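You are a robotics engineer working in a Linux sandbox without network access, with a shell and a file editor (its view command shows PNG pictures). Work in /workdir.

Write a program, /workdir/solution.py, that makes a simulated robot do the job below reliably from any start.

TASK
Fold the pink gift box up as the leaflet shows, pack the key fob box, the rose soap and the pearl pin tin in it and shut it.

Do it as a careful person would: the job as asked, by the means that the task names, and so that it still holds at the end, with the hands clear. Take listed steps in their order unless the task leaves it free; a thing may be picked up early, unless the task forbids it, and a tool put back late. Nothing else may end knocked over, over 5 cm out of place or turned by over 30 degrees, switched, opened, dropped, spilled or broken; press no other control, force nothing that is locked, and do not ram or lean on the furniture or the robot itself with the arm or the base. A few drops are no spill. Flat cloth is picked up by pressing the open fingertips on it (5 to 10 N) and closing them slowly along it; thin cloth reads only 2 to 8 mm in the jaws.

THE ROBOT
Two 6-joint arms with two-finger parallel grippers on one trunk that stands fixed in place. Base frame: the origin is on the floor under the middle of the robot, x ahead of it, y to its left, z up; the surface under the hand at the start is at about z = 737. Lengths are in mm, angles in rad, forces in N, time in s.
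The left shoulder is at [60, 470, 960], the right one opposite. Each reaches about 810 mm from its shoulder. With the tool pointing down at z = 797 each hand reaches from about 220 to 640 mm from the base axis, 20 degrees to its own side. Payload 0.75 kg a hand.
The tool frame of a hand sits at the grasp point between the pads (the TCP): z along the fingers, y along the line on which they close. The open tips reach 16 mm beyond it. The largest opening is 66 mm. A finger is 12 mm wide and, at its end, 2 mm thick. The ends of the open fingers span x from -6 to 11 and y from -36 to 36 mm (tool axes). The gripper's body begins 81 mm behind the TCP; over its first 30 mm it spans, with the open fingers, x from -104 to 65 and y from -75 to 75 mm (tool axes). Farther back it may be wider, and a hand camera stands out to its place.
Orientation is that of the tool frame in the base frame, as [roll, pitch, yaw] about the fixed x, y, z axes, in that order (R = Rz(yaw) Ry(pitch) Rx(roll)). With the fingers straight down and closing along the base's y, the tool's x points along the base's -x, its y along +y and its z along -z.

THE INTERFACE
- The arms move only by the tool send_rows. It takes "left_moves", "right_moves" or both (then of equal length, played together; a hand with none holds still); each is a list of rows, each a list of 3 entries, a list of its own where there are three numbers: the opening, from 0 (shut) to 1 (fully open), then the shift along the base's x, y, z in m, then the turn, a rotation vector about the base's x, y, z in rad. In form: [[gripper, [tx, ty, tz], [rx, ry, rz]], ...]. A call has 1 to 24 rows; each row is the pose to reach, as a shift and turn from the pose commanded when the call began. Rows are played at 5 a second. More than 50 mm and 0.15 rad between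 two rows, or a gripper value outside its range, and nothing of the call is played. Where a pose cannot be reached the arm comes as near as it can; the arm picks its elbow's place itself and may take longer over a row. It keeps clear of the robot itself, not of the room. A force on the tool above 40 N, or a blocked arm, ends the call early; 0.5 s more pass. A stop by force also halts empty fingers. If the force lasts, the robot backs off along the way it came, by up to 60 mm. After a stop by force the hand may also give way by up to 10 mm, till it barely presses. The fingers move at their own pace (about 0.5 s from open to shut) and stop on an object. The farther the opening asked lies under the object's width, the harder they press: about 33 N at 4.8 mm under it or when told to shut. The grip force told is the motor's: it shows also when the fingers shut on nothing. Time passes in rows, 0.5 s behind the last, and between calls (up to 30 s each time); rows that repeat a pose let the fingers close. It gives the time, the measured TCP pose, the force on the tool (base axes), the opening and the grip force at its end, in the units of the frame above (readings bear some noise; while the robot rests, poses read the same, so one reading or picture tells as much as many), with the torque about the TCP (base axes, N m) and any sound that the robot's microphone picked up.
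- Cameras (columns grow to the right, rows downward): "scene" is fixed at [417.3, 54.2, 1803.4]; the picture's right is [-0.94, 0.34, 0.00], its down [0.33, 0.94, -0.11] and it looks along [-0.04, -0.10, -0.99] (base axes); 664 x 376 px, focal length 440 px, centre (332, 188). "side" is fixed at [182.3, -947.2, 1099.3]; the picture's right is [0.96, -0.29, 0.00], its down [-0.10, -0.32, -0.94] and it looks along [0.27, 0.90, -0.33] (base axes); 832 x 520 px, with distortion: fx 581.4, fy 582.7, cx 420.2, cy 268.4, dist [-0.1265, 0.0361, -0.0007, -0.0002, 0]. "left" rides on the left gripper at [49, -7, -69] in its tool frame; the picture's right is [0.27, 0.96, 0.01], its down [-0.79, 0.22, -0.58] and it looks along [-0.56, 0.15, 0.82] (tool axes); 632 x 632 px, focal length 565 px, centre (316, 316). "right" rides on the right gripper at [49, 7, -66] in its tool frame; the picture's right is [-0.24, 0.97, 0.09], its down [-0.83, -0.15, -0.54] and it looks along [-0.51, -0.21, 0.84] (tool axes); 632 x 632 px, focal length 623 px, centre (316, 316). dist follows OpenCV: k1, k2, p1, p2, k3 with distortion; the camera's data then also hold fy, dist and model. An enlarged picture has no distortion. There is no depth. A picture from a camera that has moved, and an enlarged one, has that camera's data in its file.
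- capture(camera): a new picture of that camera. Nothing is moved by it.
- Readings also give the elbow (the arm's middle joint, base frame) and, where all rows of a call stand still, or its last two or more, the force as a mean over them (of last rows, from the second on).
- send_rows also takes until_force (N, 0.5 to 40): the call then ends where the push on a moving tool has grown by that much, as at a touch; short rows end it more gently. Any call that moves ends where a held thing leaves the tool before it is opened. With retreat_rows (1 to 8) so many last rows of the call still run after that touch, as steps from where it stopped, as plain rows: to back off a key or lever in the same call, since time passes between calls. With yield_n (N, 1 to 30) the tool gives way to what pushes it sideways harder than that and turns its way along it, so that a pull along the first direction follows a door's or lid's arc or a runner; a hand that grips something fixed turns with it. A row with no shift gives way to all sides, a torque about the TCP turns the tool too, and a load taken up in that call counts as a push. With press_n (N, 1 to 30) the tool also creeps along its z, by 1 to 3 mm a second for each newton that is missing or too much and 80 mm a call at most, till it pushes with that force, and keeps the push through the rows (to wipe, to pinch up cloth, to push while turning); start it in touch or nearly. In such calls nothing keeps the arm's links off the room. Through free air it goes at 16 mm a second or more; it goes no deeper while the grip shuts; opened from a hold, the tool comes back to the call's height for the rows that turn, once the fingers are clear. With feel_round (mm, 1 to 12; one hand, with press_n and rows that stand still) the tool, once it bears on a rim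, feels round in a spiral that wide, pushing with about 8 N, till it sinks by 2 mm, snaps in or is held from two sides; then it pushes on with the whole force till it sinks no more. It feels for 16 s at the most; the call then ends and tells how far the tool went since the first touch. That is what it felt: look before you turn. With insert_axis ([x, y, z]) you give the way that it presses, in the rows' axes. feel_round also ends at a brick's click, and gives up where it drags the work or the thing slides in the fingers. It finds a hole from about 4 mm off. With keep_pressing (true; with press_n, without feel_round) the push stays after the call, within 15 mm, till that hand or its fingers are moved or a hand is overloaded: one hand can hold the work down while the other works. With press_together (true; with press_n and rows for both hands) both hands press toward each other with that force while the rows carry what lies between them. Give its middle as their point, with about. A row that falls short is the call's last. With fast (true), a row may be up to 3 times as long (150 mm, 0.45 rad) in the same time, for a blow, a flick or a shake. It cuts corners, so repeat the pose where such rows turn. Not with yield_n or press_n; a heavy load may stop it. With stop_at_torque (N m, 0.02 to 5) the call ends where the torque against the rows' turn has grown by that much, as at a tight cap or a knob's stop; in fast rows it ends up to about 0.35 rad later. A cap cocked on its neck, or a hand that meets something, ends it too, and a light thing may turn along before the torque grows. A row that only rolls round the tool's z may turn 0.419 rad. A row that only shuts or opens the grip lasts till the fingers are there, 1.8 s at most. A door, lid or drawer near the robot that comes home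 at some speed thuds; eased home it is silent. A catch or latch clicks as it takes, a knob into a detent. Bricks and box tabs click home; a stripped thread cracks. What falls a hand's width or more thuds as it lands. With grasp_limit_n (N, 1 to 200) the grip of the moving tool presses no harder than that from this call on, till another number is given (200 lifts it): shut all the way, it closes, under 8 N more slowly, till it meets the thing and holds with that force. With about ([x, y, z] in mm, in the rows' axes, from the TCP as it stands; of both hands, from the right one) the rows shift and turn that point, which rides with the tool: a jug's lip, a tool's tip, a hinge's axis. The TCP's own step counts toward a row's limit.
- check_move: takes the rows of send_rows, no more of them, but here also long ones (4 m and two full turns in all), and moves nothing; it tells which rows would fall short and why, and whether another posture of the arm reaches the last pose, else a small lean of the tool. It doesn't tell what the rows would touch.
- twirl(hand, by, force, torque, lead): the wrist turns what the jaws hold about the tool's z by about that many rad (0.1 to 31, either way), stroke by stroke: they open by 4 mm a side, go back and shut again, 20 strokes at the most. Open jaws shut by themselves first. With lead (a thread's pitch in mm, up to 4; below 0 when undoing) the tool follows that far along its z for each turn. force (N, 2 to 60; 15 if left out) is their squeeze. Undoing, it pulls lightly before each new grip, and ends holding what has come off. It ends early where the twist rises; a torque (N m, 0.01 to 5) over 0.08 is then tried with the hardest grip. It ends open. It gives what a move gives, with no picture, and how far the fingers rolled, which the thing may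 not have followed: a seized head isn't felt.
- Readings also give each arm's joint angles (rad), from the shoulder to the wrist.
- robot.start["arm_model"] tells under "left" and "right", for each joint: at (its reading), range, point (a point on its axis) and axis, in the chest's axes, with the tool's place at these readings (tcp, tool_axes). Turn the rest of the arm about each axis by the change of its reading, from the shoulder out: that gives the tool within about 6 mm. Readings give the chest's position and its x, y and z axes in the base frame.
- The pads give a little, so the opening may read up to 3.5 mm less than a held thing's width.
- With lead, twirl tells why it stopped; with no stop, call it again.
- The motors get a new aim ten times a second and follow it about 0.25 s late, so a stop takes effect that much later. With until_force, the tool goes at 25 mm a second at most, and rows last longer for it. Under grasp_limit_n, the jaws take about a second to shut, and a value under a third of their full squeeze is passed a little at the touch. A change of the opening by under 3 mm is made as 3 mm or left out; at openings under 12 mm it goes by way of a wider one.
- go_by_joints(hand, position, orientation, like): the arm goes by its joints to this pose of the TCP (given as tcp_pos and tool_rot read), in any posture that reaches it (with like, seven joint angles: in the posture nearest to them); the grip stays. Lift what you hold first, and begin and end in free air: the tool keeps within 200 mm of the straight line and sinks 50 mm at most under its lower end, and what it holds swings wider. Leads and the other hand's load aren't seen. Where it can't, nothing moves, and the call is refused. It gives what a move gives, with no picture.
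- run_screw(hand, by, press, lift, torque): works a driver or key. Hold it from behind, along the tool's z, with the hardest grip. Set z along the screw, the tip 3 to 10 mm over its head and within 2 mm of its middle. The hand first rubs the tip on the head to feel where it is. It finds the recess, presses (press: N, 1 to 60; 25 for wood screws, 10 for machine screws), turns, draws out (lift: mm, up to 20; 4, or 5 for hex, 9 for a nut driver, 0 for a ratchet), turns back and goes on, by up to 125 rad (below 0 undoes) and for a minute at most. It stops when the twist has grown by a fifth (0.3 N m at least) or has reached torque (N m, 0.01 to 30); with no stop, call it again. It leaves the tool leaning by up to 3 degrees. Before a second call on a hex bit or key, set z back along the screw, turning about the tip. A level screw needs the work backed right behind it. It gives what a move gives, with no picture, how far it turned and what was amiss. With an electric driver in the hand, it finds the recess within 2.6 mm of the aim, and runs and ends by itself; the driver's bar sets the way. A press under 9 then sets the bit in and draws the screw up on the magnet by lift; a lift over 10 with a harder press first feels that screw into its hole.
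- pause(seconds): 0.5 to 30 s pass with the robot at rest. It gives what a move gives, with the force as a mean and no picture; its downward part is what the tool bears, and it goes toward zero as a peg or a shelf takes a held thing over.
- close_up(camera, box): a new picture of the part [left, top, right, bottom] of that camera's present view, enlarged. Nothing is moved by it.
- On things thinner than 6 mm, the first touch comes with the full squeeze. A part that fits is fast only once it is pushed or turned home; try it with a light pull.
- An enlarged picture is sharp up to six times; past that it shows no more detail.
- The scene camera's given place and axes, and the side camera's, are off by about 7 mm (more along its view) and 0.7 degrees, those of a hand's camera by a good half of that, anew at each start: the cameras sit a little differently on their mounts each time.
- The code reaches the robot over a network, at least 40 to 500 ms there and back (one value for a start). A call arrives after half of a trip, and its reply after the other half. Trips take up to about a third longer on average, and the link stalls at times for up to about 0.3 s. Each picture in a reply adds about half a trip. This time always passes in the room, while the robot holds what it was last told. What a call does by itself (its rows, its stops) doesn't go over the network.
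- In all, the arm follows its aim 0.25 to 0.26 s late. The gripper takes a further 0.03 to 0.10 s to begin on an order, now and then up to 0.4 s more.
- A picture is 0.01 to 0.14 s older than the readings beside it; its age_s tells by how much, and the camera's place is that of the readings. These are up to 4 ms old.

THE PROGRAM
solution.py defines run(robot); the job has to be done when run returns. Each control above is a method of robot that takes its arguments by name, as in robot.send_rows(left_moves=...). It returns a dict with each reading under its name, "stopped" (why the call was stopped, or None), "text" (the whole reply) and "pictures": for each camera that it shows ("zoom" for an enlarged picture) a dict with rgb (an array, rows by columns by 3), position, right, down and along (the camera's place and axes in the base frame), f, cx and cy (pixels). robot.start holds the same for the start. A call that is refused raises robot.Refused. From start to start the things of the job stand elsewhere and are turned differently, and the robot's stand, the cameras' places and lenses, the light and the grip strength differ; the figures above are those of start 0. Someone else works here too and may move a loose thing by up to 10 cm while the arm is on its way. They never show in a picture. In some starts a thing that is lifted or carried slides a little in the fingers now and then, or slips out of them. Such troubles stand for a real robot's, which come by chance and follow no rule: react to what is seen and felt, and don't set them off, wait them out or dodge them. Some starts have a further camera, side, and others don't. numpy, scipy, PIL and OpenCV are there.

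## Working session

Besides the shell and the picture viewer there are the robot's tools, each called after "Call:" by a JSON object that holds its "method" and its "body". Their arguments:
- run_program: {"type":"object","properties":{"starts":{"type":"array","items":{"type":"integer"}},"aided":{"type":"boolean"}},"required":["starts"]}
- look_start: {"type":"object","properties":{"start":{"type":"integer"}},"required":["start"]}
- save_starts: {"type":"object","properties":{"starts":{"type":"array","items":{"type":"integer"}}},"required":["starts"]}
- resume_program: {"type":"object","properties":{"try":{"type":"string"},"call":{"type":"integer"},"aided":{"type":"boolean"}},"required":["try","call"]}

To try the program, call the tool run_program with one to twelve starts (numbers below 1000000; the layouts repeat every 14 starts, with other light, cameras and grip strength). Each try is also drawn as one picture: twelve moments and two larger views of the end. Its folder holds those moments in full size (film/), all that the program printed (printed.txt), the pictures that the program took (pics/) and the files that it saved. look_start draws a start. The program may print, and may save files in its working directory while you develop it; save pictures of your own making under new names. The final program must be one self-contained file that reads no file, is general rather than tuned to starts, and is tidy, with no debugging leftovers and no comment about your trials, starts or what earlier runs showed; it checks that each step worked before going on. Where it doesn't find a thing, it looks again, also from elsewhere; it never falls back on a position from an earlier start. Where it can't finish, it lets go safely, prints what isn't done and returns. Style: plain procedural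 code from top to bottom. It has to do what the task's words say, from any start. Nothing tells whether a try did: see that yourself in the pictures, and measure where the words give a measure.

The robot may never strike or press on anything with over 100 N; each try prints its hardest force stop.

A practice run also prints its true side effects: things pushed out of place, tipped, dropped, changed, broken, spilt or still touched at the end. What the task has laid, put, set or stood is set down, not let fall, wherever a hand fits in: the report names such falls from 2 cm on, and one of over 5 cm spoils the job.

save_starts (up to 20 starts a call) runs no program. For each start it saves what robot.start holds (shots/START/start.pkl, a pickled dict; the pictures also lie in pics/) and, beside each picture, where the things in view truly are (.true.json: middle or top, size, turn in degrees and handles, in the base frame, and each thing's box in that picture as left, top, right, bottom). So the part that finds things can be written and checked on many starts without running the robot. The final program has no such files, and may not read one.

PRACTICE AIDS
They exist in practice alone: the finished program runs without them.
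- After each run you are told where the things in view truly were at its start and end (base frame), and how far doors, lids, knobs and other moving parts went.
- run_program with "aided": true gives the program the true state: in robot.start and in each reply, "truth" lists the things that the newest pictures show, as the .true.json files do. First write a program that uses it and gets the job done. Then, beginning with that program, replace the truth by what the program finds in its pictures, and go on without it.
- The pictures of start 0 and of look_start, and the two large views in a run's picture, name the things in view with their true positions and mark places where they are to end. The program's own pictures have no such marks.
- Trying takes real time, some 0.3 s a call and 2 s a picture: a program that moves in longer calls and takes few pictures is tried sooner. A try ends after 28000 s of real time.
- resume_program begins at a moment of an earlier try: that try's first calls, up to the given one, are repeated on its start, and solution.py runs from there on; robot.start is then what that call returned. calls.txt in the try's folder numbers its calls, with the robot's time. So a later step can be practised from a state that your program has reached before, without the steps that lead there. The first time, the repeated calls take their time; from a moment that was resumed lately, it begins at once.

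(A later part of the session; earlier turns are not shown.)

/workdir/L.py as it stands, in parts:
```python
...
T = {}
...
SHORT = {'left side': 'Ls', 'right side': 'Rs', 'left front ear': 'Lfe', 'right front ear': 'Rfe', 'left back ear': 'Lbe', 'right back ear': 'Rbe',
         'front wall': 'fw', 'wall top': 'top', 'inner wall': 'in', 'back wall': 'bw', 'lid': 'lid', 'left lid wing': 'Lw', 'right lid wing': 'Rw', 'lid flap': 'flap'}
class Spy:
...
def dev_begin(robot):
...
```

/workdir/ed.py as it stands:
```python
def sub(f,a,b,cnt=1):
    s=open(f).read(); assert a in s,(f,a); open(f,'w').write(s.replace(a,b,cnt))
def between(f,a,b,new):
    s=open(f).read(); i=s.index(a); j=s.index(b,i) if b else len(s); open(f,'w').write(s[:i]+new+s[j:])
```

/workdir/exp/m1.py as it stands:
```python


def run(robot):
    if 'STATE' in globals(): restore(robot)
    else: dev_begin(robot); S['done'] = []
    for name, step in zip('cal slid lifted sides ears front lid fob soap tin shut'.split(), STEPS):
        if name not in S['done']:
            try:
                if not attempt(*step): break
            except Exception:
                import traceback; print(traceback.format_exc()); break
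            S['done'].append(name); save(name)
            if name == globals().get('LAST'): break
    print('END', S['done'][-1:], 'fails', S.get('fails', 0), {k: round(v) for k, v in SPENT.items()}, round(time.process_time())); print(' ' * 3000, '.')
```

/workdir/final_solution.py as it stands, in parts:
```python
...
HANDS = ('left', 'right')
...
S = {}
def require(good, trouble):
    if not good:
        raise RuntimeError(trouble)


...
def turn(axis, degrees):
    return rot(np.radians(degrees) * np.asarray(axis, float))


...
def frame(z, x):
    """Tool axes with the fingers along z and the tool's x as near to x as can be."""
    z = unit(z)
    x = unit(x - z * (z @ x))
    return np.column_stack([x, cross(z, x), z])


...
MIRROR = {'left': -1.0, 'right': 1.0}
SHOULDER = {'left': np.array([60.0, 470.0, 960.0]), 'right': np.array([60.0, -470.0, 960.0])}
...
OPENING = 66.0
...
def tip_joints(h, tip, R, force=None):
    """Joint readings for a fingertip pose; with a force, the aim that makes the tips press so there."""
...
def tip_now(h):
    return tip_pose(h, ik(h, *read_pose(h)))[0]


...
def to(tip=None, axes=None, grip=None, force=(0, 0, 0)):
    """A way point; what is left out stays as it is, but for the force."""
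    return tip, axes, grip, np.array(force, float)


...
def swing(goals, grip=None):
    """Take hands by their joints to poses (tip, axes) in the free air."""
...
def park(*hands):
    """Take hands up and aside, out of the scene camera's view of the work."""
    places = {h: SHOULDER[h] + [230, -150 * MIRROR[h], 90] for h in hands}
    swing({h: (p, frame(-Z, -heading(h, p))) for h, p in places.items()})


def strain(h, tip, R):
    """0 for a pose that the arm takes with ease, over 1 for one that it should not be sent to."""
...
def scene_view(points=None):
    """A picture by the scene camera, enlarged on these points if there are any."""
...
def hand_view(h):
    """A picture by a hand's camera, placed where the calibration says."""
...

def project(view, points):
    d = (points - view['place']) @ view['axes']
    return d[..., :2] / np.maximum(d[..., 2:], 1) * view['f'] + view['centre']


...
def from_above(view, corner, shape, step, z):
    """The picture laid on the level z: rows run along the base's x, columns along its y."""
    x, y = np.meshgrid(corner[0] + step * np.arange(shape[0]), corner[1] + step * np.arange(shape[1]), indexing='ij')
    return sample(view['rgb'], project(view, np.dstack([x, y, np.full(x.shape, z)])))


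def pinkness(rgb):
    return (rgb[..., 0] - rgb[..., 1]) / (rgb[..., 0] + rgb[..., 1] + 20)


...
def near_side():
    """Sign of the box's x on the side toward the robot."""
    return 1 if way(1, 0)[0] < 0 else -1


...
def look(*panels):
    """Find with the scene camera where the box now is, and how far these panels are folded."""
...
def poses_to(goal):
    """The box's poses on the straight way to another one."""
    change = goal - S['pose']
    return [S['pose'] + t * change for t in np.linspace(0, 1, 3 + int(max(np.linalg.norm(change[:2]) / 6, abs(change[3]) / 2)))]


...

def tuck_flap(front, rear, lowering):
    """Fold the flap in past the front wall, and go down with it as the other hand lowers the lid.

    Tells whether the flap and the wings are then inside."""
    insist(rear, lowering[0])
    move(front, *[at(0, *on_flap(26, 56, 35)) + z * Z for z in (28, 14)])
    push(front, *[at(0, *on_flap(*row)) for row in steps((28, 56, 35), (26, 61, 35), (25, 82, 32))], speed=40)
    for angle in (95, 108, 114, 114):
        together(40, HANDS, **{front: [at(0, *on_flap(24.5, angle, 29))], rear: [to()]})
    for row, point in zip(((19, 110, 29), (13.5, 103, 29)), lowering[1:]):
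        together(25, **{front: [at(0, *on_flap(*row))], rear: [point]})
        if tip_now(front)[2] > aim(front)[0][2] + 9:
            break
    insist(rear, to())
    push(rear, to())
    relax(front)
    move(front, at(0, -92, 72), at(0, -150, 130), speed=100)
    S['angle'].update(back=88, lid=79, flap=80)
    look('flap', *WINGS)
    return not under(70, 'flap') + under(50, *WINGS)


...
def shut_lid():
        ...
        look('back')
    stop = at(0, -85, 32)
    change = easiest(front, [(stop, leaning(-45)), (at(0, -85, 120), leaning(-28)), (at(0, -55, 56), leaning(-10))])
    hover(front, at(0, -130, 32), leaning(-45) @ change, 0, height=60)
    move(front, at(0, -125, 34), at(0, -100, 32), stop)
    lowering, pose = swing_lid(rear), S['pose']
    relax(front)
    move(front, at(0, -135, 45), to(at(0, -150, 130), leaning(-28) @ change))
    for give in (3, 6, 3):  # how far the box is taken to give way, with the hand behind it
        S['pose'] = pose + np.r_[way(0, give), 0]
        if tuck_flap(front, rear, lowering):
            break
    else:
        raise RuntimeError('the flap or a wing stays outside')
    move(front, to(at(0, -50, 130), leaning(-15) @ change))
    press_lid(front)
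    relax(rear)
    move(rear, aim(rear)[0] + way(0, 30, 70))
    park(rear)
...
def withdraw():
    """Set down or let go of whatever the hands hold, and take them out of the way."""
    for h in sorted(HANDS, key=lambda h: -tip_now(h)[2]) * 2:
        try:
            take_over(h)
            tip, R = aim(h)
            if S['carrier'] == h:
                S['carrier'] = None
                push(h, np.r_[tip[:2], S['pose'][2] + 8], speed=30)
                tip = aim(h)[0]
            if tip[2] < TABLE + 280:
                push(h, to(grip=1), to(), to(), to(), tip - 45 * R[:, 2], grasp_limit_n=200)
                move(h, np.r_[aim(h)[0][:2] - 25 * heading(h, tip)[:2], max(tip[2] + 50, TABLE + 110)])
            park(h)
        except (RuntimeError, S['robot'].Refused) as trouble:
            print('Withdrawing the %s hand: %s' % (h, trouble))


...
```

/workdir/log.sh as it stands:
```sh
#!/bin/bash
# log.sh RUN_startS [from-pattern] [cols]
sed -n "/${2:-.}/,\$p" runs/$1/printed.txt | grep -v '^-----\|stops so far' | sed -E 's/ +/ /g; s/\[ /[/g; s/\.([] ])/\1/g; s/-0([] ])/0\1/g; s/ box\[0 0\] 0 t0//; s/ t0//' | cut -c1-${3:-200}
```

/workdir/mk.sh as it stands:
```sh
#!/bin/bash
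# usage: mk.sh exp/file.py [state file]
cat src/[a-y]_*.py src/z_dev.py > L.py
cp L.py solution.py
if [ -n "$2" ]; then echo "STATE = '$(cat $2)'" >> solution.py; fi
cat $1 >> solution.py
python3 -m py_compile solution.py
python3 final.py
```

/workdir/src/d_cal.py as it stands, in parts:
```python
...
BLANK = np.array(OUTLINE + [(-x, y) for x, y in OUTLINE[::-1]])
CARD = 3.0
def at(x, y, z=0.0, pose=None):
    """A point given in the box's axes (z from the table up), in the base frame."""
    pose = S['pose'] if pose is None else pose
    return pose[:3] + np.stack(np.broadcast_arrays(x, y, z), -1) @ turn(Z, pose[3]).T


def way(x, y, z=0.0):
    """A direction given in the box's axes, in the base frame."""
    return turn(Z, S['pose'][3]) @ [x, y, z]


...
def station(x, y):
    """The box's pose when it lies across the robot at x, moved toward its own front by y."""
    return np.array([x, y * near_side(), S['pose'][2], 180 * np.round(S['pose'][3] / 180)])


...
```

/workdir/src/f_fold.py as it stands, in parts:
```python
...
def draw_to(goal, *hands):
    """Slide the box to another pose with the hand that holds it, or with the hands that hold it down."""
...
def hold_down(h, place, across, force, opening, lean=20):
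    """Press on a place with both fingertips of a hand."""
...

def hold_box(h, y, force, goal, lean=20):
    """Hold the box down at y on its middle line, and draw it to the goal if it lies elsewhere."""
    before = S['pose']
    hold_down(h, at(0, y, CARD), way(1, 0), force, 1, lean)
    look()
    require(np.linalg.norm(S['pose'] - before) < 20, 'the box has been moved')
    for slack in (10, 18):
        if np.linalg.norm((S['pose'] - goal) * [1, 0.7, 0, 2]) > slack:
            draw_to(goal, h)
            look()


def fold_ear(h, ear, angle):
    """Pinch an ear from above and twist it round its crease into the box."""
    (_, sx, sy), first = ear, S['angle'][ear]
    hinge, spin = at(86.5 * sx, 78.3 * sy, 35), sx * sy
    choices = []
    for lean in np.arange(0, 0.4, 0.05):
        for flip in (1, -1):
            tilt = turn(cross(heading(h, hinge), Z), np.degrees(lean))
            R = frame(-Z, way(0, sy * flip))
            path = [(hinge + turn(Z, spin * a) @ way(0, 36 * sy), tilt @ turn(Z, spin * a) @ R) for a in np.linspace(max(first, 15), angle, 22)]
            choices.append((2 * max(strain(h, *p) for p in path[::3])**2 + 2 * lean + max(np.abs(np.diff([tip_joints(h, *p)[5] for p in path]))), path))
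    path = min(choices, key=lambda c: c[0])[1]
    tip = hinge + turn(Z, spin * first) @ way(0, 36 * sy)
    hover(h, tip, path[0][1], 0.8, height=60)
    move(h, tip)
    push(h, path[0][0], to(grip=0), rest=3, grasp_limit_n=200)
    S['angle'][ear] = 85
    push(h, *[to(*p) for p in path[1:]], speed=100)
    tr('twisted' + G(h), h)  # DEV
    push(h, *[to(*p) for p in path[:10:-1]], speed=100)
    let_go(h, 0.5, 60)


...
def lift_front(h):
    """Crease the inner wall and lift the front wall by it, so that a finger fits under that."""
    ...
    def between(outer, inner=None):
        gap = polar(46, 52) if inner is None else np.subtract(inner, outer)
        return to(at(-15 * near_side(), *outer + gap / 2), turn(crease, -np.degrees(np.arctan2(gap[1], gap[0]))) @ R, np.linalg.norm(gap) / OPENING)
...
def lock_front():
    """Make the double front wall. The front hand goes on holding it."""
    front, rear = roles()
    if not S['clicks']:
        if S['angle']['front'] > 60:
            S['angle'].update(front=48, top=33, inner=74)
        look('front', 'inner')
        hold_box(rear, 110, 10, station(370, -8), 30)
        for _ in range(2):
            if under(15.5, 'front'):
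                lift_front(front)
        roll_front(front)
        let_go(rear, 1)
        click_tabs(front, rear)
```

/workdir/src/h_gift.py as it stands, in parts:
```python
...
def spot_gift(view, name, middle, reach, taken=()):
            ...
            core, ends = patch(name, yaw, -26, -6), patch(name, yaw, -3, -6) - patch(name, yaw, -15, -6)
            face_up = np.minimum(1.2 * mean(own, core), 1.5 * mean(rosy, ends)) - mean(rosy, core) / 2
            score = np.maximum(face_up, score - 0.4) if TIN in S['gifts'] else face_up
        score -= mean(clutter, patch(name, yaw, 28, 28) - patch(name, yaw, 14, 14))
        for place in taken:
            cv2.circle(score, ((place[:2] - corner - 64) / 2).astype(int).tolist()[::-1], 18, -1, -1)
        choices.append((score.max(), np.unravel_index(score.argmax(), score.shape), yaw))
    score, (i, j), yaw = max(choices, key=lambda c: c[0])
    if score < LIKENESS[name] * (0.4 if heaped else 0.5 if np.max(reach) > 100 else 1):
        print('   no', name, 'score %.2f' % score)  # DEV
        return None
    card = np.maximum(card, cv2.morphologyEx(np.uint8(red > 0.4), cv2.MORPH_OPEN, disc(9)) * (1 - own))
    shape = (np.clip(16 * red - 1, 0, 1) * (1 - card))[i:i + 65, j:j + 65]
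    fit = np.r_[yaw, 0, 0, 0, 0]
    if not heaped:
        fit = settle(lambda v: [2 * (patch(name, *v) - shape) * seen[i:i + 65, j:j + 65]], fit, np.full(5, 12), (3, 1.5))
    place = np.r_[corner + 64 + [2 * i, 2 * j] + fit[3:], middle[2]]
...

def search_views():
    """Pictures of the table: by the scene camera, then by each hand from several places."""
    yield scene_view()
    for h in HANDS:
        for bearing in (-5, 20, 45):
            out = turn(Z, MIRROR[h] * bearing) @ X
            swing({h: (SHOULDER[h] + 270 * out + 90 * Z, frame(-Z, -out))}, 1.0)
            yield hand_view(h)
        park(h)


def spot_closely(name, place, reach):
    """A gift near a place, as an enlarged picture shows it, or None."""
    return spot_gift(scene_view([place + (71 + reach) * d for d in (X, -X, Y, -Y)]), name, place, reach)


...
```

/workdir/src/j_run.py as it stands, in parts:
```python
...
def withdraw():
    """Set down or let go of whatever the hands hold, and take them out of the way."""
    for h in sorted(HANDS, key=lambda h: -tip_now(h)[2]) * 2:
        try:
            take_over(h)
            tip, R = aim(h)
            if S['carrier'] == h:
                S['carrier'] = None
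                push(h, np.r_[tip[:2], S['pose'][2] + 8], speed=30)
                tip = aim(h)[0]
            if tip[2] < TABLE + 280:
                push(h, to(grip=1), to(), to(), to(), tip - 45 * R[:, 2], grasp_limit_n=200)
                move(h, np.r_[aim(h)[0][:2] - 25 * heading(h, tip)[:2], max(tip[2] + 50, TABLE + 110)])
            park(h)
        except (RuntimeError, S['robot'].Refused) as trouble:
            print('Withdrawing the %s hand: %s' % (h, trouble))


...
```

```bash
cd /workdir && cat > e.py <<'E'
from ed import *
f='src/f_fold.py'
between(f,"def hold_box(h","def fold_ear",'''def draw_back(h, goal):
    """Draw the box to the goal, if it lies elsewhere, with the hand that holds it down."""
    for slack in (10, 18):
        if np.linalg.norm((S['pose'] - goal) * [1, 0.7, 0, 2]) > slack:
            draw_to(goal, h)
            look()


def hold_box(h, y, force, goal, lean=20):
    """Hold the box down at y on its middle line, and bring it to the goal."""
    before = S['pose']
    hold_down(h, at(0, y, CARD), way(1, 0), force, 1, lean)
    look()
    require(np.linalg.norm(S['pose'] - before) < 20, 'the box has been moved')
    draw_back(h, goal)


''')
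sub(f,"""                lift_front(front)
""","""                lift_front(front)
                draw_back(rear, station(374, -8))
""")
sub('src/h_gift.py',"(0.4 if heaped else 0.5 if np.max(reach) > 100 else 1)","(0.4 if heaped else 0.5 if np.max(reach) > 20 else 1)")
sub('src/j_run.py',"""    for h in sorted(HANDS, key=lambda h: -tip_now(h)[2]) * 2:
""","""    lower, upper = sorted(HANDS, key=lambda h: tip_now(h)[2])
    for h in (upper, upper, lower, lower, upper):
""")
E
python3 e.py; for d in runs/089_start2[57] runs/091_*; do echo $d; ./log.sh $(basename $d) "SAVED tin" 200 | grep "folded\|tucked\|released" | sed -E 's/ F\[[^]]*\]//g' | cut -c7-150 | awk 'NR%4==1||NR%4==2'; done
```

```text
runs/089_start25
folded bw=85 lid=71 flap=115 box[-1 -2] 0 | r [-0.1 62.6 60.7] e[-0.1 1.1 -0.2] | l [1.1 -59.1 88.9] e[1.1 0.8 0.2]
tucked box[-1 -2] 1 | r [-1.6 60.2 59.4] e[-1.6 0.4 1 ] | l [5.4 -62.2 75.6] e[5.4 2.3 0.5]
runs/089_start27
folded bw=85 lid=70 flap=120 box[1 -8] 0 | r [1.8 59.2 61.6] e[1.8 -2.3 0.7] | l [-1.9 -61 88.1] e[-1.9 -1 -0.6]
tucked lid=75 flap=115 box[0 -6] 1 | r [0.5 59.8 58.7] e[0.5 0 0.3] | l [1.3 -64.4 75.7] e[1.3 0.1 0.6]
runs/091_start100006
folded bw=85 lid=72 flap=118 box[1 -4] 0 | r [1.6 60.4 59.6] e[1.6 -1.1 -1.3] | l [-1.9 -60.7 88.2] e[-1.9 -0.8 -0.5]
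tucked lid=75 flap=114 box[0 -1] 1 | r [-0.3 62.5 58 ] e[-0.3 2.7 -0.5] | l [3.5 -61 76.8] e[3.5 3.6 1.8]
runs/091_start200009
folded bw=85 lid=72 flap=116 box[-1 -4] 1 | r [0.6 60.4 60.5] e[0.6 -1.1 -0.4] | l [-2.5 -60.7 88.5] e[-2.5 -0.7 -0.2]
tucked lid=74 flap=113 box[0 -3] 1 | r [0.8 60.4 58.9] e[0.8 0.6 0.4] | l [2.6 -62.5 76.3] e[2.6 2.1 1.3]
runs/091_start28
folded bw=85 lid=71 flap=116 box[0 -4] 2 | r [-3.3 61.1 62.3] e[-3.3 -0.4 1.4] | l [1.6 -58.9 88.2] e[1.6 1.1 -0.5]
tucked lid=75 flap=113 box[1 -1] 3 | r [-1.8 62.3 59.1] e[-1.8 2.5 0.6] | l [4.6 -60.6 76.1] e[4.6 3.9 1.1]
runs/091_start300012
folded bw=85 lid=70 flap=120 box[0 -7] 0 | r [2 61.2 60.8] e[2 -0.3 -0.1] | l [-1.3 -58.8 88.7] e[-1.3 1.1 0 ]
tucked lid=75 flap=114 box[-4 -4] 2 | r [-2.6 61.9 57.4] e[-2.6 2 -1 ] | l [2.3 -62.5 75.7] e[2.3 2 0.6]
runs/091_start400002
folded bw=85 lid=71 flap=111 box[-2 -2] 0 | r [-0.8 62 59.6] e[-0.8 0.5 -1.3] | l [-2.3 -60.2 88.8] e[-2.3 -0.2 0.1]
tucked lid=74 box[-2 -2] 0 | r [-1.6 62 58.5] e[-1.6 2.2 0.1] | l [4 -62.8 75.4] e[4 1.7 0.4]
runs/091_start500005
folded bw=85 lid=71 flap=119 box[-2 -6] 0 | l [-2.9 60.1 60.2] e[-2.9 -1.4 -0.7] | r [1.4 -60.6 88.9] e[1.4 -0.7 0.2]
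tucked lid=74 flap=114 box[-2 -3] -1 | l [-2 61.9 58.6] e[-2 2.1 0.2] | r [-2.7 -62.2 76 ] e[-2.7 2.4 0.9]
runs/091_start600008
folded bw=86 lid=74 flap=116 box[0 -4] 0 | r [1 61 59.1] e[1 -0.4 -1.8] | l [-4.2 -61.9 88.3] e[-4.2 -2 -0.4]
tucked lid=76 flap=113 box[1 -2] 1 | r [1.3 62.1 58.4] e[1.3 2.3 -0.1] | l [1 -62.8 77.5] e[1 1.8 2.5]
```

```bash
cd /workdir && tail -90 runs/088_start43/calls.txt | grep close_up | tr '\n' ';'; cat > exp/p2.py <<'E'


def run(robot):
    robot = dev_begin(robot)
    for c in ('scene', 'left', 'right', 'side'):
        try: robot.capture(camera=c)
        except robot.Refused: pass
    print({SHORT[k]: T[k]['now'] for k in SHORT if k in T}, T['pink gift box'], [tip_now(h) for h in HANDS]); print(' ' * 3000, '.')
E
./mk.sh exp/p2.py
```

```text
489 1153.0 s close_up;502 1175.5 s close_up;515 1198.3 s close_up;524 1221.6 s close_up;545 1266.6 s close_up;
```

Call:
{"method": "resume_program", "body": {"try": "088_start43", "call": 483, "aided": true}}

```text
start 43: the program crashed; ended at 1144 s after 0 calls; force stops 0; side effects: order box back is still touched; order box lid is still touched; order box flap is still touched; picture: runs/092_start43/film.png
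truly, at the start (base frame, mm): pink gift box middle [478.0, -113.0, 735.0], turned 180.0 degrees; key fob box middle [354.0, 151.0, 743.0], turned 136.0 degrees; pink gift box inside top [478.0, -115.0, 737.0], turned 180.0 degrees; rose soap middle [444.0, 217.0, 743.0], turned -172.0 degrees; pearl pin tin middle [528.0, 192.0, 744.0], turned 138.0 degrees; pink gift box right side middle [365.0, -113.0, 735.0], turned to -0.0 degrees (shut 90.0, open 0.0); pink gift box right back ear middle [364.0, -220.0, 735.0], turned to 0.0 degrees (shut 90.0, open 0.0); pink gift box inner wall middle [478.0, 55.0, 735.0], turned to -0.0 degrees (shut 90.0, open 0.0); pink gift box right front ear middle [365.0, -5.0, 735.0], turned to -0.0 degrees (shut 90.0, open 0.0); pink gift box wall top middle [478.0, 25.0, 735.0], turned to -0.0 degrees (shut 90.0, open 0.0); pink gift box back wall middle [477.0, -221.0, 735.0], turned to -0.0 degrees (shut 90.0, open 0.0); pink gift box front wall middle [478.0, -5.0, 735.0], turned to -0.0 degrees (shut 90.0, open 0.0); pink gift box right lid wing middle [375.0, -327.0, 735.0], turned to 0.0 degrees (shut 90.0, open 0.0); pink gift box lid middle [477.0, -324.0, 735.0], turned to 0.0 degrees (shut 90.0, open 0.0); pink gift box left front ear middle [591.0, -6.0, 735.0], turned to -0.0 degrees (shut 90.0, open 0.0); pink gift box left side middle [591.0, -113.0, 735.0], turned to -0.0 degrees (shut 90.0, open 0.0)
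truly, at the end (base frame, mm): pink gift box middle [357.0, 14.0, 735.0], turned 177.0 degrees; key fob box middle [390.0, 9.0, 746.0], turned 87.0 degrees; pink gift box inside top [356.0, 12.0, 737.0], turned 177.0 degrees; rose soap middle [321.0, 41.0, 746.0], turned 177.0 degrees; pearl pin tin middle [321.0, -13.0, 747.0], turned 105.0 degrees; pink gift box lid flap middle [359.0, 68.0, 826.0], turned to 114.2 degrees (shut 90.0, open 0.0); pink gift box back wall middle [353.0, -70.0, 762.0], turned to 85.2 degrees (shut 90.0, open 0.0); pink gift box wall top middle [360.0, 92.0, 789.0], turned to 75.7 degrees (shut 90.0, open 0.0); pink gift box lid middle [356.0, -2.0, 818.0], turned to 71.6 degrees (shut 90.0, open 0.0); pink gift box left back ear middle [410.0, -67.0, 762.0], turned to 89.3 degrees (shut 90.0, open 0.0); pink gift box inner wall middle [360.0, 88.0, 764.0], turned to 103.3 degrees (shut 90.0, open 0.0); pink gift box right back ear middle [295.0, -62.0, 762.0], turned to 89.2 degrees (shut 90.0, open 0.0); pink gift box front wall middle [360.0, 95.0, 762.0], turned to 89.7 degrees (shut 90.0, open 0.0); pink gift box left front ear middle [417.0, 89.0, 762.0], turned to 89.6 degrees (shut 90.0, open 0.0); pink gift box right front ear middle [302.0, 95.0, 762.0], turned to 89.6 degrees (shut 90.0, open 0.0); pink gift box left lid wing middle [439.0, 5.0, 801.0], turned to 88.0 degrees (shut 90.0, open 0.0)
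truly, parts that move: pink gift box right side turns from 90 (shut) to 0 (open) degrees: -0 at the start, -0 to 150.8 on the way, 88.9 at the end; pink gift box right back ear turns from 90 (shut) to 0 (open) degrees: 0 at the start, -34.9 to 156.7 on the way, 89.2 at the end; pink gift box inner wall turns from 90 (shut) to 0 (open) degrees: -0 at the start, -0 to 131.1 on the way, 103.3 at the end; pink gift box right front ear turns from 90 (shut) to 0 (open) degrees: -0 at the start, -36.9 to 160.4 on the way, 89.6 at the end; pink gift box wall top turns from 90 (shut) to 0 (open) degrees: -0 at the start, -0.1 to 80.7 on the way, 75.7 at the end; pink gift box back wall turns from 90 (shut) to 0 (open) degrees: -0 at the start, -2 to 90.5 on the way, 85.2 at the end; pink gift box front wall turns from 90 (shut) to 0 (open) degrees: -0 at the start, -2.7 to 90.6 on the way, 89.7 at the end; pink gift box right lid wing turns from 90 (shut) to 0 (open) degrees: 0 at the start, 0 to 151.3 on the way, 87.3 at the end
Traceback (most recent call last):
  File "solution.py", line 2045, in run
    robot = dev_begin(robot)
  File "solution.py", line 1955, in dev_begin
    begin(robot)
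    ~~~~~^^^^^^^
  File "solution.py", line 146, in begin
    S.update({'free bias': {}}, scene=np.zeros(6), whole=view_of(robot.start, 'scene'), table={}, gifts={},
                                                         ~~~~~~~^^^^^^^^^^^^^^^^^^^^^^
  File "solution.py", line 324, in view_of
    pic = reply['pictures'][name]
          ~~~~~~~~~~~~~~~~~^^^^^^
KeyError: 'scene'
```

```bash
cd /workdir && grep -n "def draw_back\|upper, upper" src/*.py && cat > exp/p2.py <<'E'


def run(robot):
    robot = Spy(robot)
    for c in ('scene', 'left', 'right', 'side'):
        try: robot.capture(camera=c)
        except robot.Refused: pass
    print({SHORT[k]: T[k]['now'] for k in SHORT if k in T}, T['pink gift box']['centre'], [(robot.start[h + '_tcp_pos'], robot.start[h + '_contact_force']) for h in HANDS])
E
./mk.sh exp/p2.py
```

```text
src/f_fold.py:179:def draw_back(h, goal):
src/j_run.py:23:    for h in (upper, upper, lower, lower, upper):
```

Call:
{"method": "resume_program", "body": {"try": "088_start43", "call": 487, "aided": true}}

```text
start 43: the program ran to its end; ended at 1152 s after 4 calls; force stops 0; side effects: order box back is still touched; order box lid is still touched; order box flap is still touched; picture: runs/093_start43/film.png
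truly, at the start (base frame, mm): pink gift box middle [478.0, -113.0, 735.0], turned 180.0 degrees; key fob box middle [354.0, 151.0, 743.0], turned 136.0 degrees; pink gift box inside top [478.0, -115.0, 737.0], turned 180.0 degrees; rose soap middle [444.0, 217.0, 743.0], turned -172.0 degrees; pearl pin tin middle [528.0, 192.0, 744.0], turned 138.0 degrees; pink gift box right side middle [365.0, -113.0, 735.0], turned to -0.0 degrees (shut 90.0, open 0.0); pink gift box right back ear middle [364.0, -220.0, 735.0], turned to 0.0 degrees (shut 90.0, open 0.0); pink gift box inner wall middle [478.0, 55.0, 735.0], turned to -0.0 degrees (shut 90.0, open 0.0); pink gift box right front ear middle [365.0, -5.0, 735.0], turned to -0.0 degrees (shut 90.0, open 0.0); pink gift box wall top middle [478.0, 25.0, 735.0], turned to -0.0 degrees (shut 90.0, open 0.0); pink gift box back wall middle [477.0, -221.0, 735.0], turned to -0.0 degrees (shut 90.0, open 0.0); pink gift box front wall middle [478.0, -5.0, 735.0], turned to -0.0 degrees (shut 90.0, open 0.0); pink gift box right lid wing middle [375.0, -327.0, 735.0], turned to 0.0 degrees (shut 90.0, open 0.0); pink gift box lid middle [477.0, -324.0, 735.0], turned to 0.0 degrees (shut 90.0, open 0.0); pink gift box left front ear middle [591.0, -6.0, 735.0], turned to -0.0 degrees (shut 90.0, open 0.0); pink gift box left side middle [591.0, -113.0, 735.0], turned to -0.0 degrees (shut 90.0, open 0.0)
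truly, at the end (base frame, mm): pink gift box middle [357.0, 15.0, 735.0], turned 179.0 degrees; key fob box middle [391.0, 11.0, 746.0], turned 89.0 degrees; rose soap middle [321.0, 41.0, 746.0], turned 179.0 degrees; pearl pin tin middle [323.0, -13.0, 747.0], turned 107.0 degrees; pink gift box lid flap middle [358.0, 74.0, 818.0], turned to 113.5 degrees (shut 90.0, open 0.0); pink gift box wall top middle [358.0, 93.0, 789.0], turned to 75.6 degrees (shut 90.0, open 0.0); pink gift box inner wall middle [358.0, 90.0, 764.0], turned to 103.3 degrees (shut 90.0, open 0.0); pink gift box back wall middle [356.0, -67.0, 762.0], turned to 88.2 degrees (shut 90.0, open 0.0); pink gift box front wall middle [358.0, 97.0, 762.0], turned to 89.7 degrees (shut 90.0, open 0.0); pink gift box lid middle [357.0, 4.0, 814.0], turned to 71.9 degrees (shut 90.0, open 0.0); pink gift box left back ear middle [414.0, -64.0, 762.0], turned to 89.5 degrees (shut 90.0, open 0.0); pink gift box right back ear middle [299.0, -63.0, 762.0], turned to 89.5 degrees (shut 90.0, open 0.0); pink gift box left lid wing middle [440.0, 13.0, 796.0], turned to 88.0 degrees (shut 90.0, open 0.0); pink gift box right lid wing middle [274.0, 15.0, 796.0], turned to 87.3 degrees (shut 90.0, open 0.0); pink gift box left side middle [444.0, 14.0, 762.0], turned to 89.9 degrees (shut 90.0, open 0.0); pink gift box right side middle [270.0, 16.0, 762.0], turned to 88.9 degrees (shut 90.0, open 0.0)
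truly, parts that move: pink gift box right side turns from 90 (shut) to 0 (open) degrees: -0 at the start, -0 to 88.9 on the way, 88.9 at the end; pink gift box right back ear turns from 90 (shut) to 0 (open) degrees: 0 at the start, 0 to 89.5 on the way, 89.5 at the end; pink gift box inner wall turns from 90 (shut) to 0 (open) degrees: -0 at the start, -0 to 103.3 on the way, 103.3 at the end; pink gift box right front ear turns from 90 (shut) to 0 (open) degrees: -0 at the start, -0 to -0 on the way, -0 at the end; pink gift box wall top turns from 90 (shut) to 0 (open) degrees: -0 at the start, -0 to 75.7 on the way, 75.6 at the end; pink gift box back wall turns from 90 (shut) to 0 (open) degrees: -0 at the start, -0 to 88.2 on the way, 88.2 at the end; pink gift box front wall turns from 90 (shut) to 0 (open) degrees: -0 at the start, -0 to 89.7 on the way, 89.7 at the end; pink gift box right lid wing turns from 90 (shut) to 0 (open) degrees: 0 at the start, 0 to 87.3 on the way, 87.3 at the end
{'Ls': 89.9, 'Rs': 88.9, 'Lbe': 89.5, 'Rbe': 89.5, 'fw': 89.7, 'top': 75.6, 'in': 103.3, 'bw': 88.2, 'lid': 71.9, 'Lw': 88.0, 'Rw': 87.3, 'flap': 113.5} [357.0, 15.0, 735.0] [([349.1, 81.2, 803.9], [1.9, 0.4, 2.8]), ([361.1, -55.9, 804.5], [-3.5, -5.9, 6.5])]
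```

```bash
cd /workdir; python3 - <<'E'
import glob,cv2,numpy as np
fs=sorted(glob.glob('runs/093_start43/pics/*.png'))[-3:]; print(fs)
ims=[cv2.imread(f) for f in fs]
cv2.imwrite('v/a.png',np.hstack([cv2.resize(i,None,fx=420/i.shape[0],fy=420/i.shape[0]) for i in ims]))
E
for d in runs/089_start2[57] runs/091_*; do ./log.sh $(basename $d) "SAVED tin" 200 | grep -A1 "tucked\|released" | tail -3 | cut -c7-135; done
```

```text
['runs/093_start43/pics/549_left.png', 'runs/093_start43/pics/550_right.png', 'runs/093_start43/pics/551_side.png']
tucked bw=88 lid=77 flap=110 box[-3 -3] 1 | r [-3.5 58.3 57.9] e[-3.5 0.7 2.6] F[5 8 3] | l [4.2 -68.9 60.9] e[4.2 0.6 -0.1] F[-1
released flap=96 box[1 -7] 1 | r [0.6 54.8 57 ] e[0.6 -2.8 1.7] F[3 4 3] | l [-4 -150.2 134 ] e[-4 -0.2 4 ] F[-4 3 -2]
LOOK [347 -20 181] moved [0 7 1] err [1 0 0] flap 77(96) Rw 89(88) Lw 91(88)
tucked lid=80 flap=109 box[-1 -6] 2 | r [-2.2 59.9 57 ] e[-2.2 2.2 1.7] F[8 8 8] | l [1.8 -68.9 61.9] e[1.8 0.5 0.9] F[-1 -3 2]
released bw=88 flap=94 box[-1 -6] 2 | r [-2.4 59 55.6] e[-2.4 1.3 0.3] F[5 5 5] | l [-2.2 -149.8 129.3] e[-2.2 0.2 -0.7] F[-4 3 -
LOOK [354 22 184] moved [0 4 2] err [-1 -1 0] flap 80(94) Rw 98(87) Lw 87(88)
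tucked lid=80 flap=108 box[-1 -1] 2 | r [-2.6 61.2 56.3] e[-2.6 3.5 1 ] F[6 7 5] | l [3.5 -67 62.6] e[3.5 2.4 1.6] F[-2 -4 2]
released bw=89 flap=96 box[-1 -2] 2 | r [-2.6 59.5 55.7] e[-2.6 1.8 0.4] F[3 5 5] | l [-2.5 -148.8 132 ] e[-2.5 1.2 2 ] F[-5 3 -2
LOOK [361 9 181] moved [2 2 2] err [1 0 0] flap 78(96) Rw 89(88) Lw 92(90)
tucked bw=87 lid=79 flap=108 box[-1 -3] 2 | r [-1.3 59.2 56.2] e[-1.3 1.5 1 ] F[5 7 5] | l [3.2 -68.2 60.9] e[3.2 1.2 -0.2] F[-2 
released flap=95 box[-1 -3] 2 | r [-1.2 58 55.4] e[-1.2 0.3 0.2] F[3 5 4] | l [-1.4 -149 131.3] e[-1.4 1 1.3] F[-4 3 -2]
LOOK [361 16 181] moved [1 6 1] err [0 2 -1] flap 81(95) Rw 95(88) Lw 84(88)
tucked lid=80 flap=108 box[0 -2] 2 | r [-2.1 60.9 57 ] e[-2.1 3.3 1.8] F[4 7 7] | l [4.4 -66.6 60.7] e[4.4 2.9 -0.4] F[-1 -3 3]
released bw=89 flap=96 box[0 -2] 2 | r [-2.3 58.8 55.9] e[-2.3 1.1 0.7] F[3 6 7] | l [-1.5 -148.9 130.6] e[-1.5 1.1 0.6] F[-5 3 -
LOOK [351 10 182] moved [0 3 3] err [0 1 1] flap 80(96) Rw 89(88) Lw 93(88)
tucked lid=80 flap=108 box[-5 -4] 2 | r [-5.3 61.2 55.8] e[-5.3 3.5 0.5] F[5 5 4] | l [2.5 -67.9 61.1] e[2.5 1.5 0 ] F[-2 -2 2]
released flap=93 box[-5 -4] 2 | r [-5.3 60.6 55.1] e[-5.3 3 -0.1] F[3 5 5] | l [-2.6 -149.8 130.7] e[-2.6 0.2 0.7] F[-6 4 -3]
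LOOK [364 11 183] moved [6 3 3] err [0 -1 1] flap 79(93) Rw 87(88) Lw 91(88)
tucked lid=78 flap=109 box[-3 -3] 1 | r [-3.6 59.8 57 ] e[-3.6 2.1 1.7] F[6 7 3] | l [3.9 -67.5 60.9] e[3.9 1.9 -0.1] F[-1 -3 4]
released bw=88 flap=94 box[-2 -6] 1 | r [-1.5 56.7 56.6] e[-1.5 -1 1.3] F[4 5 2] | l [-1.8 -150.1 131 ] e[-1.8 -0.1 1 ] F[-5 3 -2
LOOK [356 15 181] moved [2 7 1] err [0 0 0] flap 81(94) Rw 89(88) Lw 91(89)
tucked lid=79 flap=108 box[0 -2] -2 | l [2.6 62.1 57.1] e[2.6 4.4 1.8] F[-4 5 3] | r [-4.3 -66.2 61.8] e[-4.3 3.2 0.7] F[0 -1 3]
released bw=88 flap=94 box[0 -2] -2 | l [2.9 60.6 55.8] e[2.9 2.9 0.6] F[-3 5 5] | r [3.1 -149.9 132 ] e[3.1 0.1 2 ] F[5 4 -4]
LOOK [359 9 -1] moved [2 -2 -3] err [2 1 0] flap 80(94) Rw 89(88) Lw 92(87)
tucked lid=82 flap=106 box[0 -2] 2 | r [-1.8 60.8 56.1] e[-1.8 3.1 0.8] F[5 8 6] | l [1.3 -68.2 61.2] e[1.3 1.2 0.2] F[-2 -6 4]
released bw=88 flap=94 box[1 -4] 3 | r [-1 57.8 55.1] e[-1 0.1 -0.1] F[3 5 4] | l [-2.1 -149.3 133.1] e[-2.1 0.7 3.1] F[-5 4 -3]
LOOK [351 14 181] moved [-1 5 2] err [1 1 -1] flap 81(94) Rw 88(88) Lw 90(88)
```

View /workdir/v/a.png

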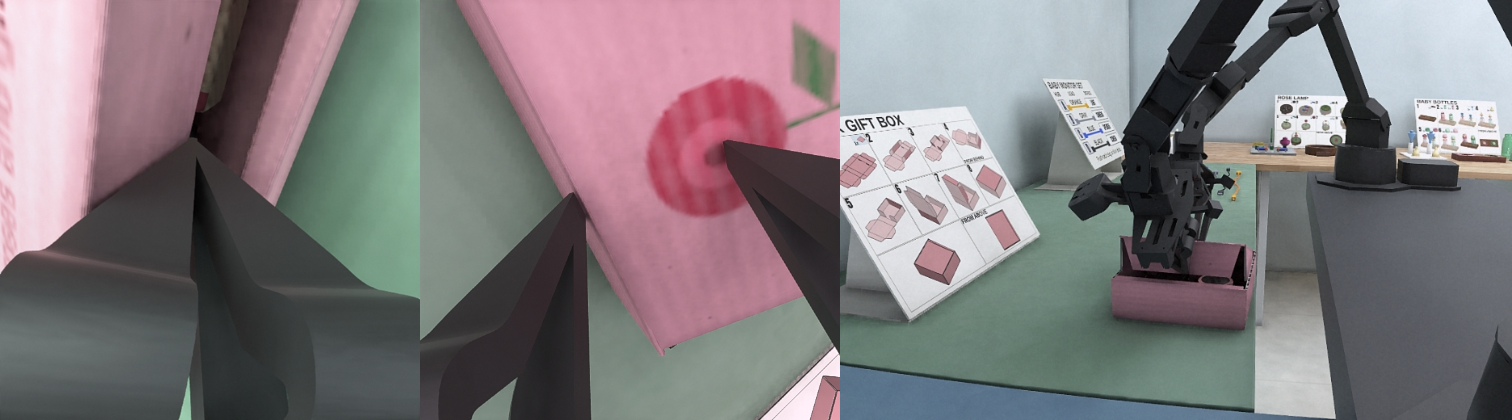

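```bash
cd /workdir && cat > e.py <<'E'
from ed import *
f='src/i_shut.py'
sub(f,"def tuck_flap(front, rear, lowering):","def tuck_flap(front, rear, lowering, deeper):")
sub(f,"for row, point in zip(((19, 110, 29), (13.5, 103, 29)), lowering[1:]):","for row, (tip, R, grip, _) in zip(((19, 110, 29), (13.5, 103, 29)), lowering[1:]):")
sub(f,"rear: [point]})","rear: [to(tip - deeper * Z, R, grip)]})")
sub(f,"    for give in (3, 6, 3):  # how far the box is taken to give way, with the hand behind it","    for give, deeper in ((3, 2), (6, 6), (3, 8)):  # how far the box is taken to give way, and how much lower the lid is pushed")
sub(f,"if tuck_flap(front, rear, lowering):","if tuck_flap(front, rear, lowering, deeper):")
E
python3 e.py; ./mk.sh exp/m1.py; cp final_solution.py solution.py; grep -c . solution.py; awk 'length>140' solution.py | wc -l; grep -n "DEV\|truth\|debug\|open(" solution.py; python3 -m pyflakes solution.py 2>&1 | head; sed -n '/^# -* the flat\|^def blank_edges/,/^# -* following the box/p' solution.py | head -170
```

```text
1497
4
python3.13: No module named pyflakes
# ---------------------------------------------------------------- the flat blank, and calibration on it

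# Half of the blank's outline and one of its slots: x across, y from the inner wall to the lid's flap.
OUTLINE = [(0, -192.5), (29.3, -192.5), (33, -195.5), (62.5, -195.5), (66, -192.5), (80.7, -192.5), (83.7, -141),
           (83.7, -135.5), (88, -135.5), (88, -84), (90, -84), (90, -138.3), (127.5, -138.3), (137.5, -119),
           (137.5, -79.5), (139.5, -79.5), (139.5, 79.5), (137.5, 79.5), (137.5, 119), (127.5, 138.3), (90, 138.3),
           (90, 79.5), (86.5, 79.5), (86.5, 136), (83, 136), (83, 141.5), (91, 143.5), (100, 149), (109, 159),
           (118, 173), (127, 190.5), (127, 264), (83, 282), (83, 288.5), (77.5, 288.5), (66, 333.5), (0, 333.5)]
SLOT = [(29.5, -78), (29.5, -73), (66, -73), (66, -78), (29.5, -78)]
BLANK = np.array(OUTLINE + [(-x, y) for x, y in OUTLINE[::-1]])
CARD = 3.0


def at(x, y, z=0.0, pose=None):
    """A point given in the box's axes (z from the table up), in the base frame."""
    pose = S['pose'] if pose is None else pose
    return pose[:3] + np.stack(np.broadcast_arrays(x, y, z), -1) @ turn(Z, pose[3]).T


def way(x, y, z=0.0):
    """A direction given in the box's axes, in the base frame."""
    return turn(Z, S['pose'][3]) @ [x, y, z]


def in_box(point):
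    """A point of the base frame in the box's axes."""
    return (point - S['pose'][:3]) @ turn(Z, S['pose'][3])


def in_tray(point, margin=0):
    return np.abs(in_box(point)[:2]).max() < 85 + margin


def near_side():
    """Sign of the box's x on the side toward the robot."""
    return 1 if way(1, 0)[0] < 0 else -1


def roles():
    """The hand at the box's front, and the hand at its lid."""
    return HANDS[::near_side()]


def station(x, y):
    """The box's pose when it lies across the robot at x, moved toward its own front by y."""
    return np.array([x, y * near_side(), S['pose'][2], 180 * np.round(S['pose'][3] / 180)])


def blank_edges(pose):
    """Points on the upper rim of the flat blank, with the directions along it and outward."""
    rows = []
    for chain in (np.array(OUTLINE), np.array(SLOT)):
        for a, b in zip(chain[:-1], chain[1:]):
            n, d = int(np.linalg.norm(b - a) / 4), unit(b - a)
            rows += [[a + (b - a) * (k + 0.5) / n, d, [d[1], -d[0]]] for k in range(n)]
    rows = np.concatenate([rows, np.array(rows) * [-1, 1]])
    rows = np.dstack([rows, np.zeros(rows.shape[:2])]) @ turn(Z, pose[3]).T
    return rows[:, 0] + pose[:3] + CARD * Z, rows[:, 1], rows[:, 2]


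def fit_camera(view, pose, reaches, doubt):
    """The change of a camera that lays the blank's rim on the picture, and how many points then fit."""
    points, along, outward = blank_edges(pose)
    change, fitting = np.zeros(6), 0
    for reach in reaches:
        found, uv, n = find_edges(shifted(view, change), points, along, outward, reach)

        def misses(c):
            miss = np.sum((project(shifted(view, c), points[found]) - uv[found]) * n[found], 1) * 6 / reach
            return np.r_[np.sign(miss) * np.sqrt(np.log1p(miss**2)), c / doubt]
        result = least_squares(misses, change, max_nfev=25)
        change, fitting = result.x, np.sum(np.abs(result.fun[:-6]) < 1)
    return change, fitting if fitting > 0.85 * found.sum() else 0


def find_blank(table):
    """Pose (x, y, z, yaw in degrees) of the flat blank as the scene camera has it."""
    step, corner = 5, np.array([-100, -750])
    pink = pinkness(from_above(scene_view(), corner, (230, 290), step, table))
    pink = np.clip(pink / 0.06, -0.5, 1).astype(np.float32)
    best = (0, None)
    for yaw in range(0, 360, 3):
        shape = at(*(BLANK - [0, 70]).T, pose=np.array([0, 0, 0, yaw]))[:, 1::-1] / step + 62
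        inside = cv2.fillPoly(np.zeros((125, 125), np.float32), [shape.round().astype(np.int32)], 1)
        match = cv2.matchTemplate(pink, 2 * inside - cv2.dilate(inside, np.ones((9, 9))), cv2.TM_CCORR) / inside.sum()
        if match.max() > best[0]:
            middle = corner + (np.array(np.unravel_index(match.argmax(), match.shape)) + 62) * step
            best = (match.max(), np.r_[at(0, -70, pose=np.r_[middle, table, yaw]), yaw])
    if best[0] < 0.55:
        raise RuntimeError('the flat box is not to be seen')
    pose = best[1]
    view = scene_view(at(*BLANK.T, pose=pose))
    for reach in (14, 8, 4):
        found, uv, n = find_edges(view, *blank_edges(pose), reach)
        flat = (blank_edges(pose)[0][found] - pose[:3]) @ turn(Z, pose[3])

        def misses(p):
            return np.sum((project(view, at(*flat.T, pose=np.insert(p, 2, table))) - uv[found]) * n[found], 1)
        pose = np.insert(least_squares(misses, np.delete(pose, 2), loss='cauchy', f_scale=reach / 4).x, 2, table)
    return pose, view


def calibration_poses(h):
    """Poses, leaning and rolled in various ways, from which a hand's camera looks at the blank."""
    view = view_of(S['robot'].start, h)
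    p, R = read_pose(h, S['robot'].start)
    place, look = R.T @ (view['place'] - p), R.T @ view['axes'] @ unit([0, -0.22, 1])
    end = min((-100, 130), key=lambda y: np.linalg.norm(at(0, y) - SHOULDER[h]))
    poses = []
    for ahead, aside, roll in ((0.1, 0, 0), (0.6, 0.4, 50), (0.1, -0.4, 70), (0.7, -0.1, 0), (0.1, 0.4, -50), (0.5, -0.4, -70)):
        choices = []
        for x in (-60, 0, 60):
            for y in (0.6 * end, end, 1.4 * end):
                out = heading(h, at(x, y))
                R = frame(ahead * out + aside * cross(Z, out) - Z, turn(Z, roll) @ -out)
                tip = at(x, y) - R @ (look * 270 + place - TIP)
                tip[2] = max(tip[2], S['pose'][2] + 110)
                off_blank = max(0, abs((tip - at(0, 0)) @ way(1, 0)) - 60) / 100
                choices.append((strain(h, tip, R) + off_blank + max(0, 330 - tip[0]) / 70 + abs(y - end) / 300, tip, R))
        cost, tip, R = min(choices, key=lambda c: c[0])
        if strain(h, tip, R) < 1 and tip[0] > 260:
            poses.append((tip, R))
    return poses


def finger_corners(h, views):
    """Pixels of the open fingers' foremost corners, with their places in the tool's axes."""
    brightest = np.max([v['rgb'].max(2) for v in views], 0)
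    dark = cv2.morphologyEx((brightest < 0.55 * np.median(brightest[:150])).astype(np.uint8), cv2.MORPH_OPEN, np.ones((3, 3)))
    S['fingers'][h] = cv2.dilate(dark, np.ones((11, 11))).astype(np.float32)
    mounted = dict(views[0], place=S['mount'][h][0], axes=S['mount'][h][1])
    pixels = np.argwhere(dark)[:, ::-1]
    pairs = []
    for side in (-1, 1):
        corner = TIP + [5, side * (OPENING / 2 + 0.4), 0]
        uv = project(mounted, corner)
        onward = sum(unit(uv - project(mounted, corner + d)) for d in ([-1, 0, 0], [0.15, 0.6 * side, -1]))
        near = pixels[np.linalg.norm(pixels - uv, axis=1) < 110]
        if len(near) > 200:
            found = near[np.argsort(near @ onward)[-3:]].mean(0)
            if np.all(np.abs(found - mounted['centre']) < mounted['centre'] - 6):
                pairs.append((corner, found))
    return pairs


def calibrate(pose, scene):
    """Look at the blank with both hands, and find the errors of the joints and of all cameras."""
    sights, corners = {}, {}
    for h in HANDS:
        views = []
        for tip, R in calibration_poses(h):
            swing({h: (tip, R)}, grip=1.0)
            views.append(hand_view(h))
        park(h)
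        corners[h], sights[h] = finger_corners(h, views), []
        S['table'][h] = table_colour(np.array([view['rgb'][::4, ::4] for view in views]))
        for view in views:
            view['hidden'] = S['fingers'][h]
            fits = [fit_camera(view, pose, reaches + (18, 10, 6, 4), np.repeat([12, 3], 3)) for reaches in ((100, 70, 50, 30), (60, 30))]
            change, fitting = max(fits, key=lambda f: f[1])
            if fitting > 60:
                sights[h].append(shifted(view, change))
        if len(sights[h]) < 3:
            raise RuntimeError('the %s hand does not see the flat box well' % h)

    def unpack(v):
        arms = dict(zip(HANDS, v[4:].reshape(2, 12)))
        mounts = {h: (S['mount'][h][0] + a[6:9], rot(np.radians(a[9:])) @ S['mount'][h][1]) for h, a in arms.items()}
        return pose + v[:4], {h: np.radians(a[:6]) for h, a in arms.items()}, mounts
```

```bash
cd /workdir && cat > e.py <<'E'
from ed import *
f='src/d_cal.py'
between(f,"def find_blank(table):","    view = scene_view(at(*BLANK.T, pose=pose))",'''def spot_blank(table):
    """Rough pose (x, y, z, yaw in degrees) of the flat blank, from as many pictures as it takes."""
    step, corner, pink = 5, np.array([-100, -750]), np.zeros((230, 290))
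    for view in search_views():
        pink = np.clip(pink + pinkness(from_above(view, corner, pink.shape, step, table)) / 0.06, -0.5, 1).astype(np.float32)
        choices = []
        for yaw in range(0, 360, 3):
            shape = at(*(BLANK - [0, 70]).T, pose=np.array([0, 0, 0, yaw]))[:, 1::-1] / step + 62
            inside = cv2.fillPoly(np.zeros((125, 125), np.float32), [shape.round().astype(np.int32)], 1)
            match = cv2.matchTemplate(pink, 2 * inside - cv2.dilate(inside, np.ones((9, 9))), cv2.TM_CCORR) / inside.sum()
            middle = corner + (np.array(np.unravel_index(match.argmax(), match.shape)) + 62) * step
            choices.append((match.max(), np.r_[at(0, -70, pose=np.r_[middle, table, yaw]), yaw]))
        likeness, pose = max(choices, key=lambda c: c[0])
        if likeness > 0.55:
            return pose
    raise RuntimeError('the flat box is not to be seen')


def find_blank(table):
    """Pose of the flat blank as the scene camera has it, and the picture that shows it."""
    pose = spot_blank(table)
''')
between('src/h_gift.py',"def search_views():","def spot_closely","")
sub('src/c_see.py',"def project(view, points):",'''def search_views():
    """Pictures of the table: by the scene camera, then by each hand from several places."""
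    yield scene_view()
    for h in HANDS:
        views = []
        for bearing in (-5, 20, 45):
            out = turn(Z, MIRROR[h] * bearing) @ X
            swing({h: (SHOULDER[h] + 270 * out + 90 * Z, frame(-Z, -out))}, 1.0)
            views.append(hand_view(h))
        park(h)
        yield from views


def project(view, points):''')
sub('src/j_run.py',"""        except (RuntimeError, S['robot'].Refused) as trouble:
            failure""","""        except (RuntimeError, ValueError, cv2.error, S['robot'].Refused) as trouble:
            failure""")
E
python3 e.py; ./mk.sh exp/m1.py; awk 'length>140' final_solution.py
```

```text
        paths[h] = [to(at(*spot, pose=pose), turn(Z, (pose[3] - S['pose'][3]) * (len(hands) == 1)) @ R, force=force) for pose in poses_to(goal)]
            path = [(hinge + turn(Z, spin * a) @ way(0, 36 * sy), tilt @ turn(Z, spin * a) @ R) for a in np.linspace(max(first, 15), angle, 22)]
            choices.append((2 * max(strain(h, *p) for p in path[::3])**2 + 2 * lean + max(np.abs(np.diff([tip_joints(h, *p)[5] for p in path]))), path))
        return to(at(-15 * near_side(), *outer + gap / 2), turn(crease, -np.degrees(np.arctan2(gap[1], gap[0]))) @ R, np.linalg.norm(gap) / OPENING)
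```

```bash
cd /workdir && cat > e.py <<'E'
from ed import *
f='src/f_fold.py'
sub(f,"@ R, force=force) for pose in poses_to(goal)]","@ R, force=force)\n                    for pose in poses_to(goal)]")
sub(f,"@ R) for a in np.linspace(max(first, 15), angle, 22)]","@ R)\n                    for a in np.linspace(max(first, 15), angle, 22)]")
sub(f,"            choices.append((2 * max(strain(h, *p) for p in path[::3])**2 + 2 * lean + max(np.abs(np.diff([tip_joints(h, *p)[5] for p in path]))), path))",
"            jump = np.abs(np.diff([tip_joints(h, *p)[5] for p in path])).max()\n            choices.append((2 * max(strain(h, *p) for p in path[::3])**2 + 2 * lean + jump, path))")
sub(f,"        return to(at(-15 * near_side(), *outer + gap / 2), turn(crease, -np.degrees(np.arctan2(gap[1], gap[0]))) @ R, np.linalg.norm(gap) / OPENING)",
"        lean = turn(crease, -np.degrees(np.arctan2(gap[1], gap[0])))\n        return to(at(-15 * near_side(), *outer + gap / 2), lean @ R, np.linalg.norm(gap) / OPENING)")
E
python3 e.py; ./mk.sh exp/m1.py; cp final_solution.py solution.py; cmp solution.py final_solution.py && grep -c "DEV\|truth\|INJECT" solution.py; wc -l solution.py
```

```text
0
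1865 solution.py
```

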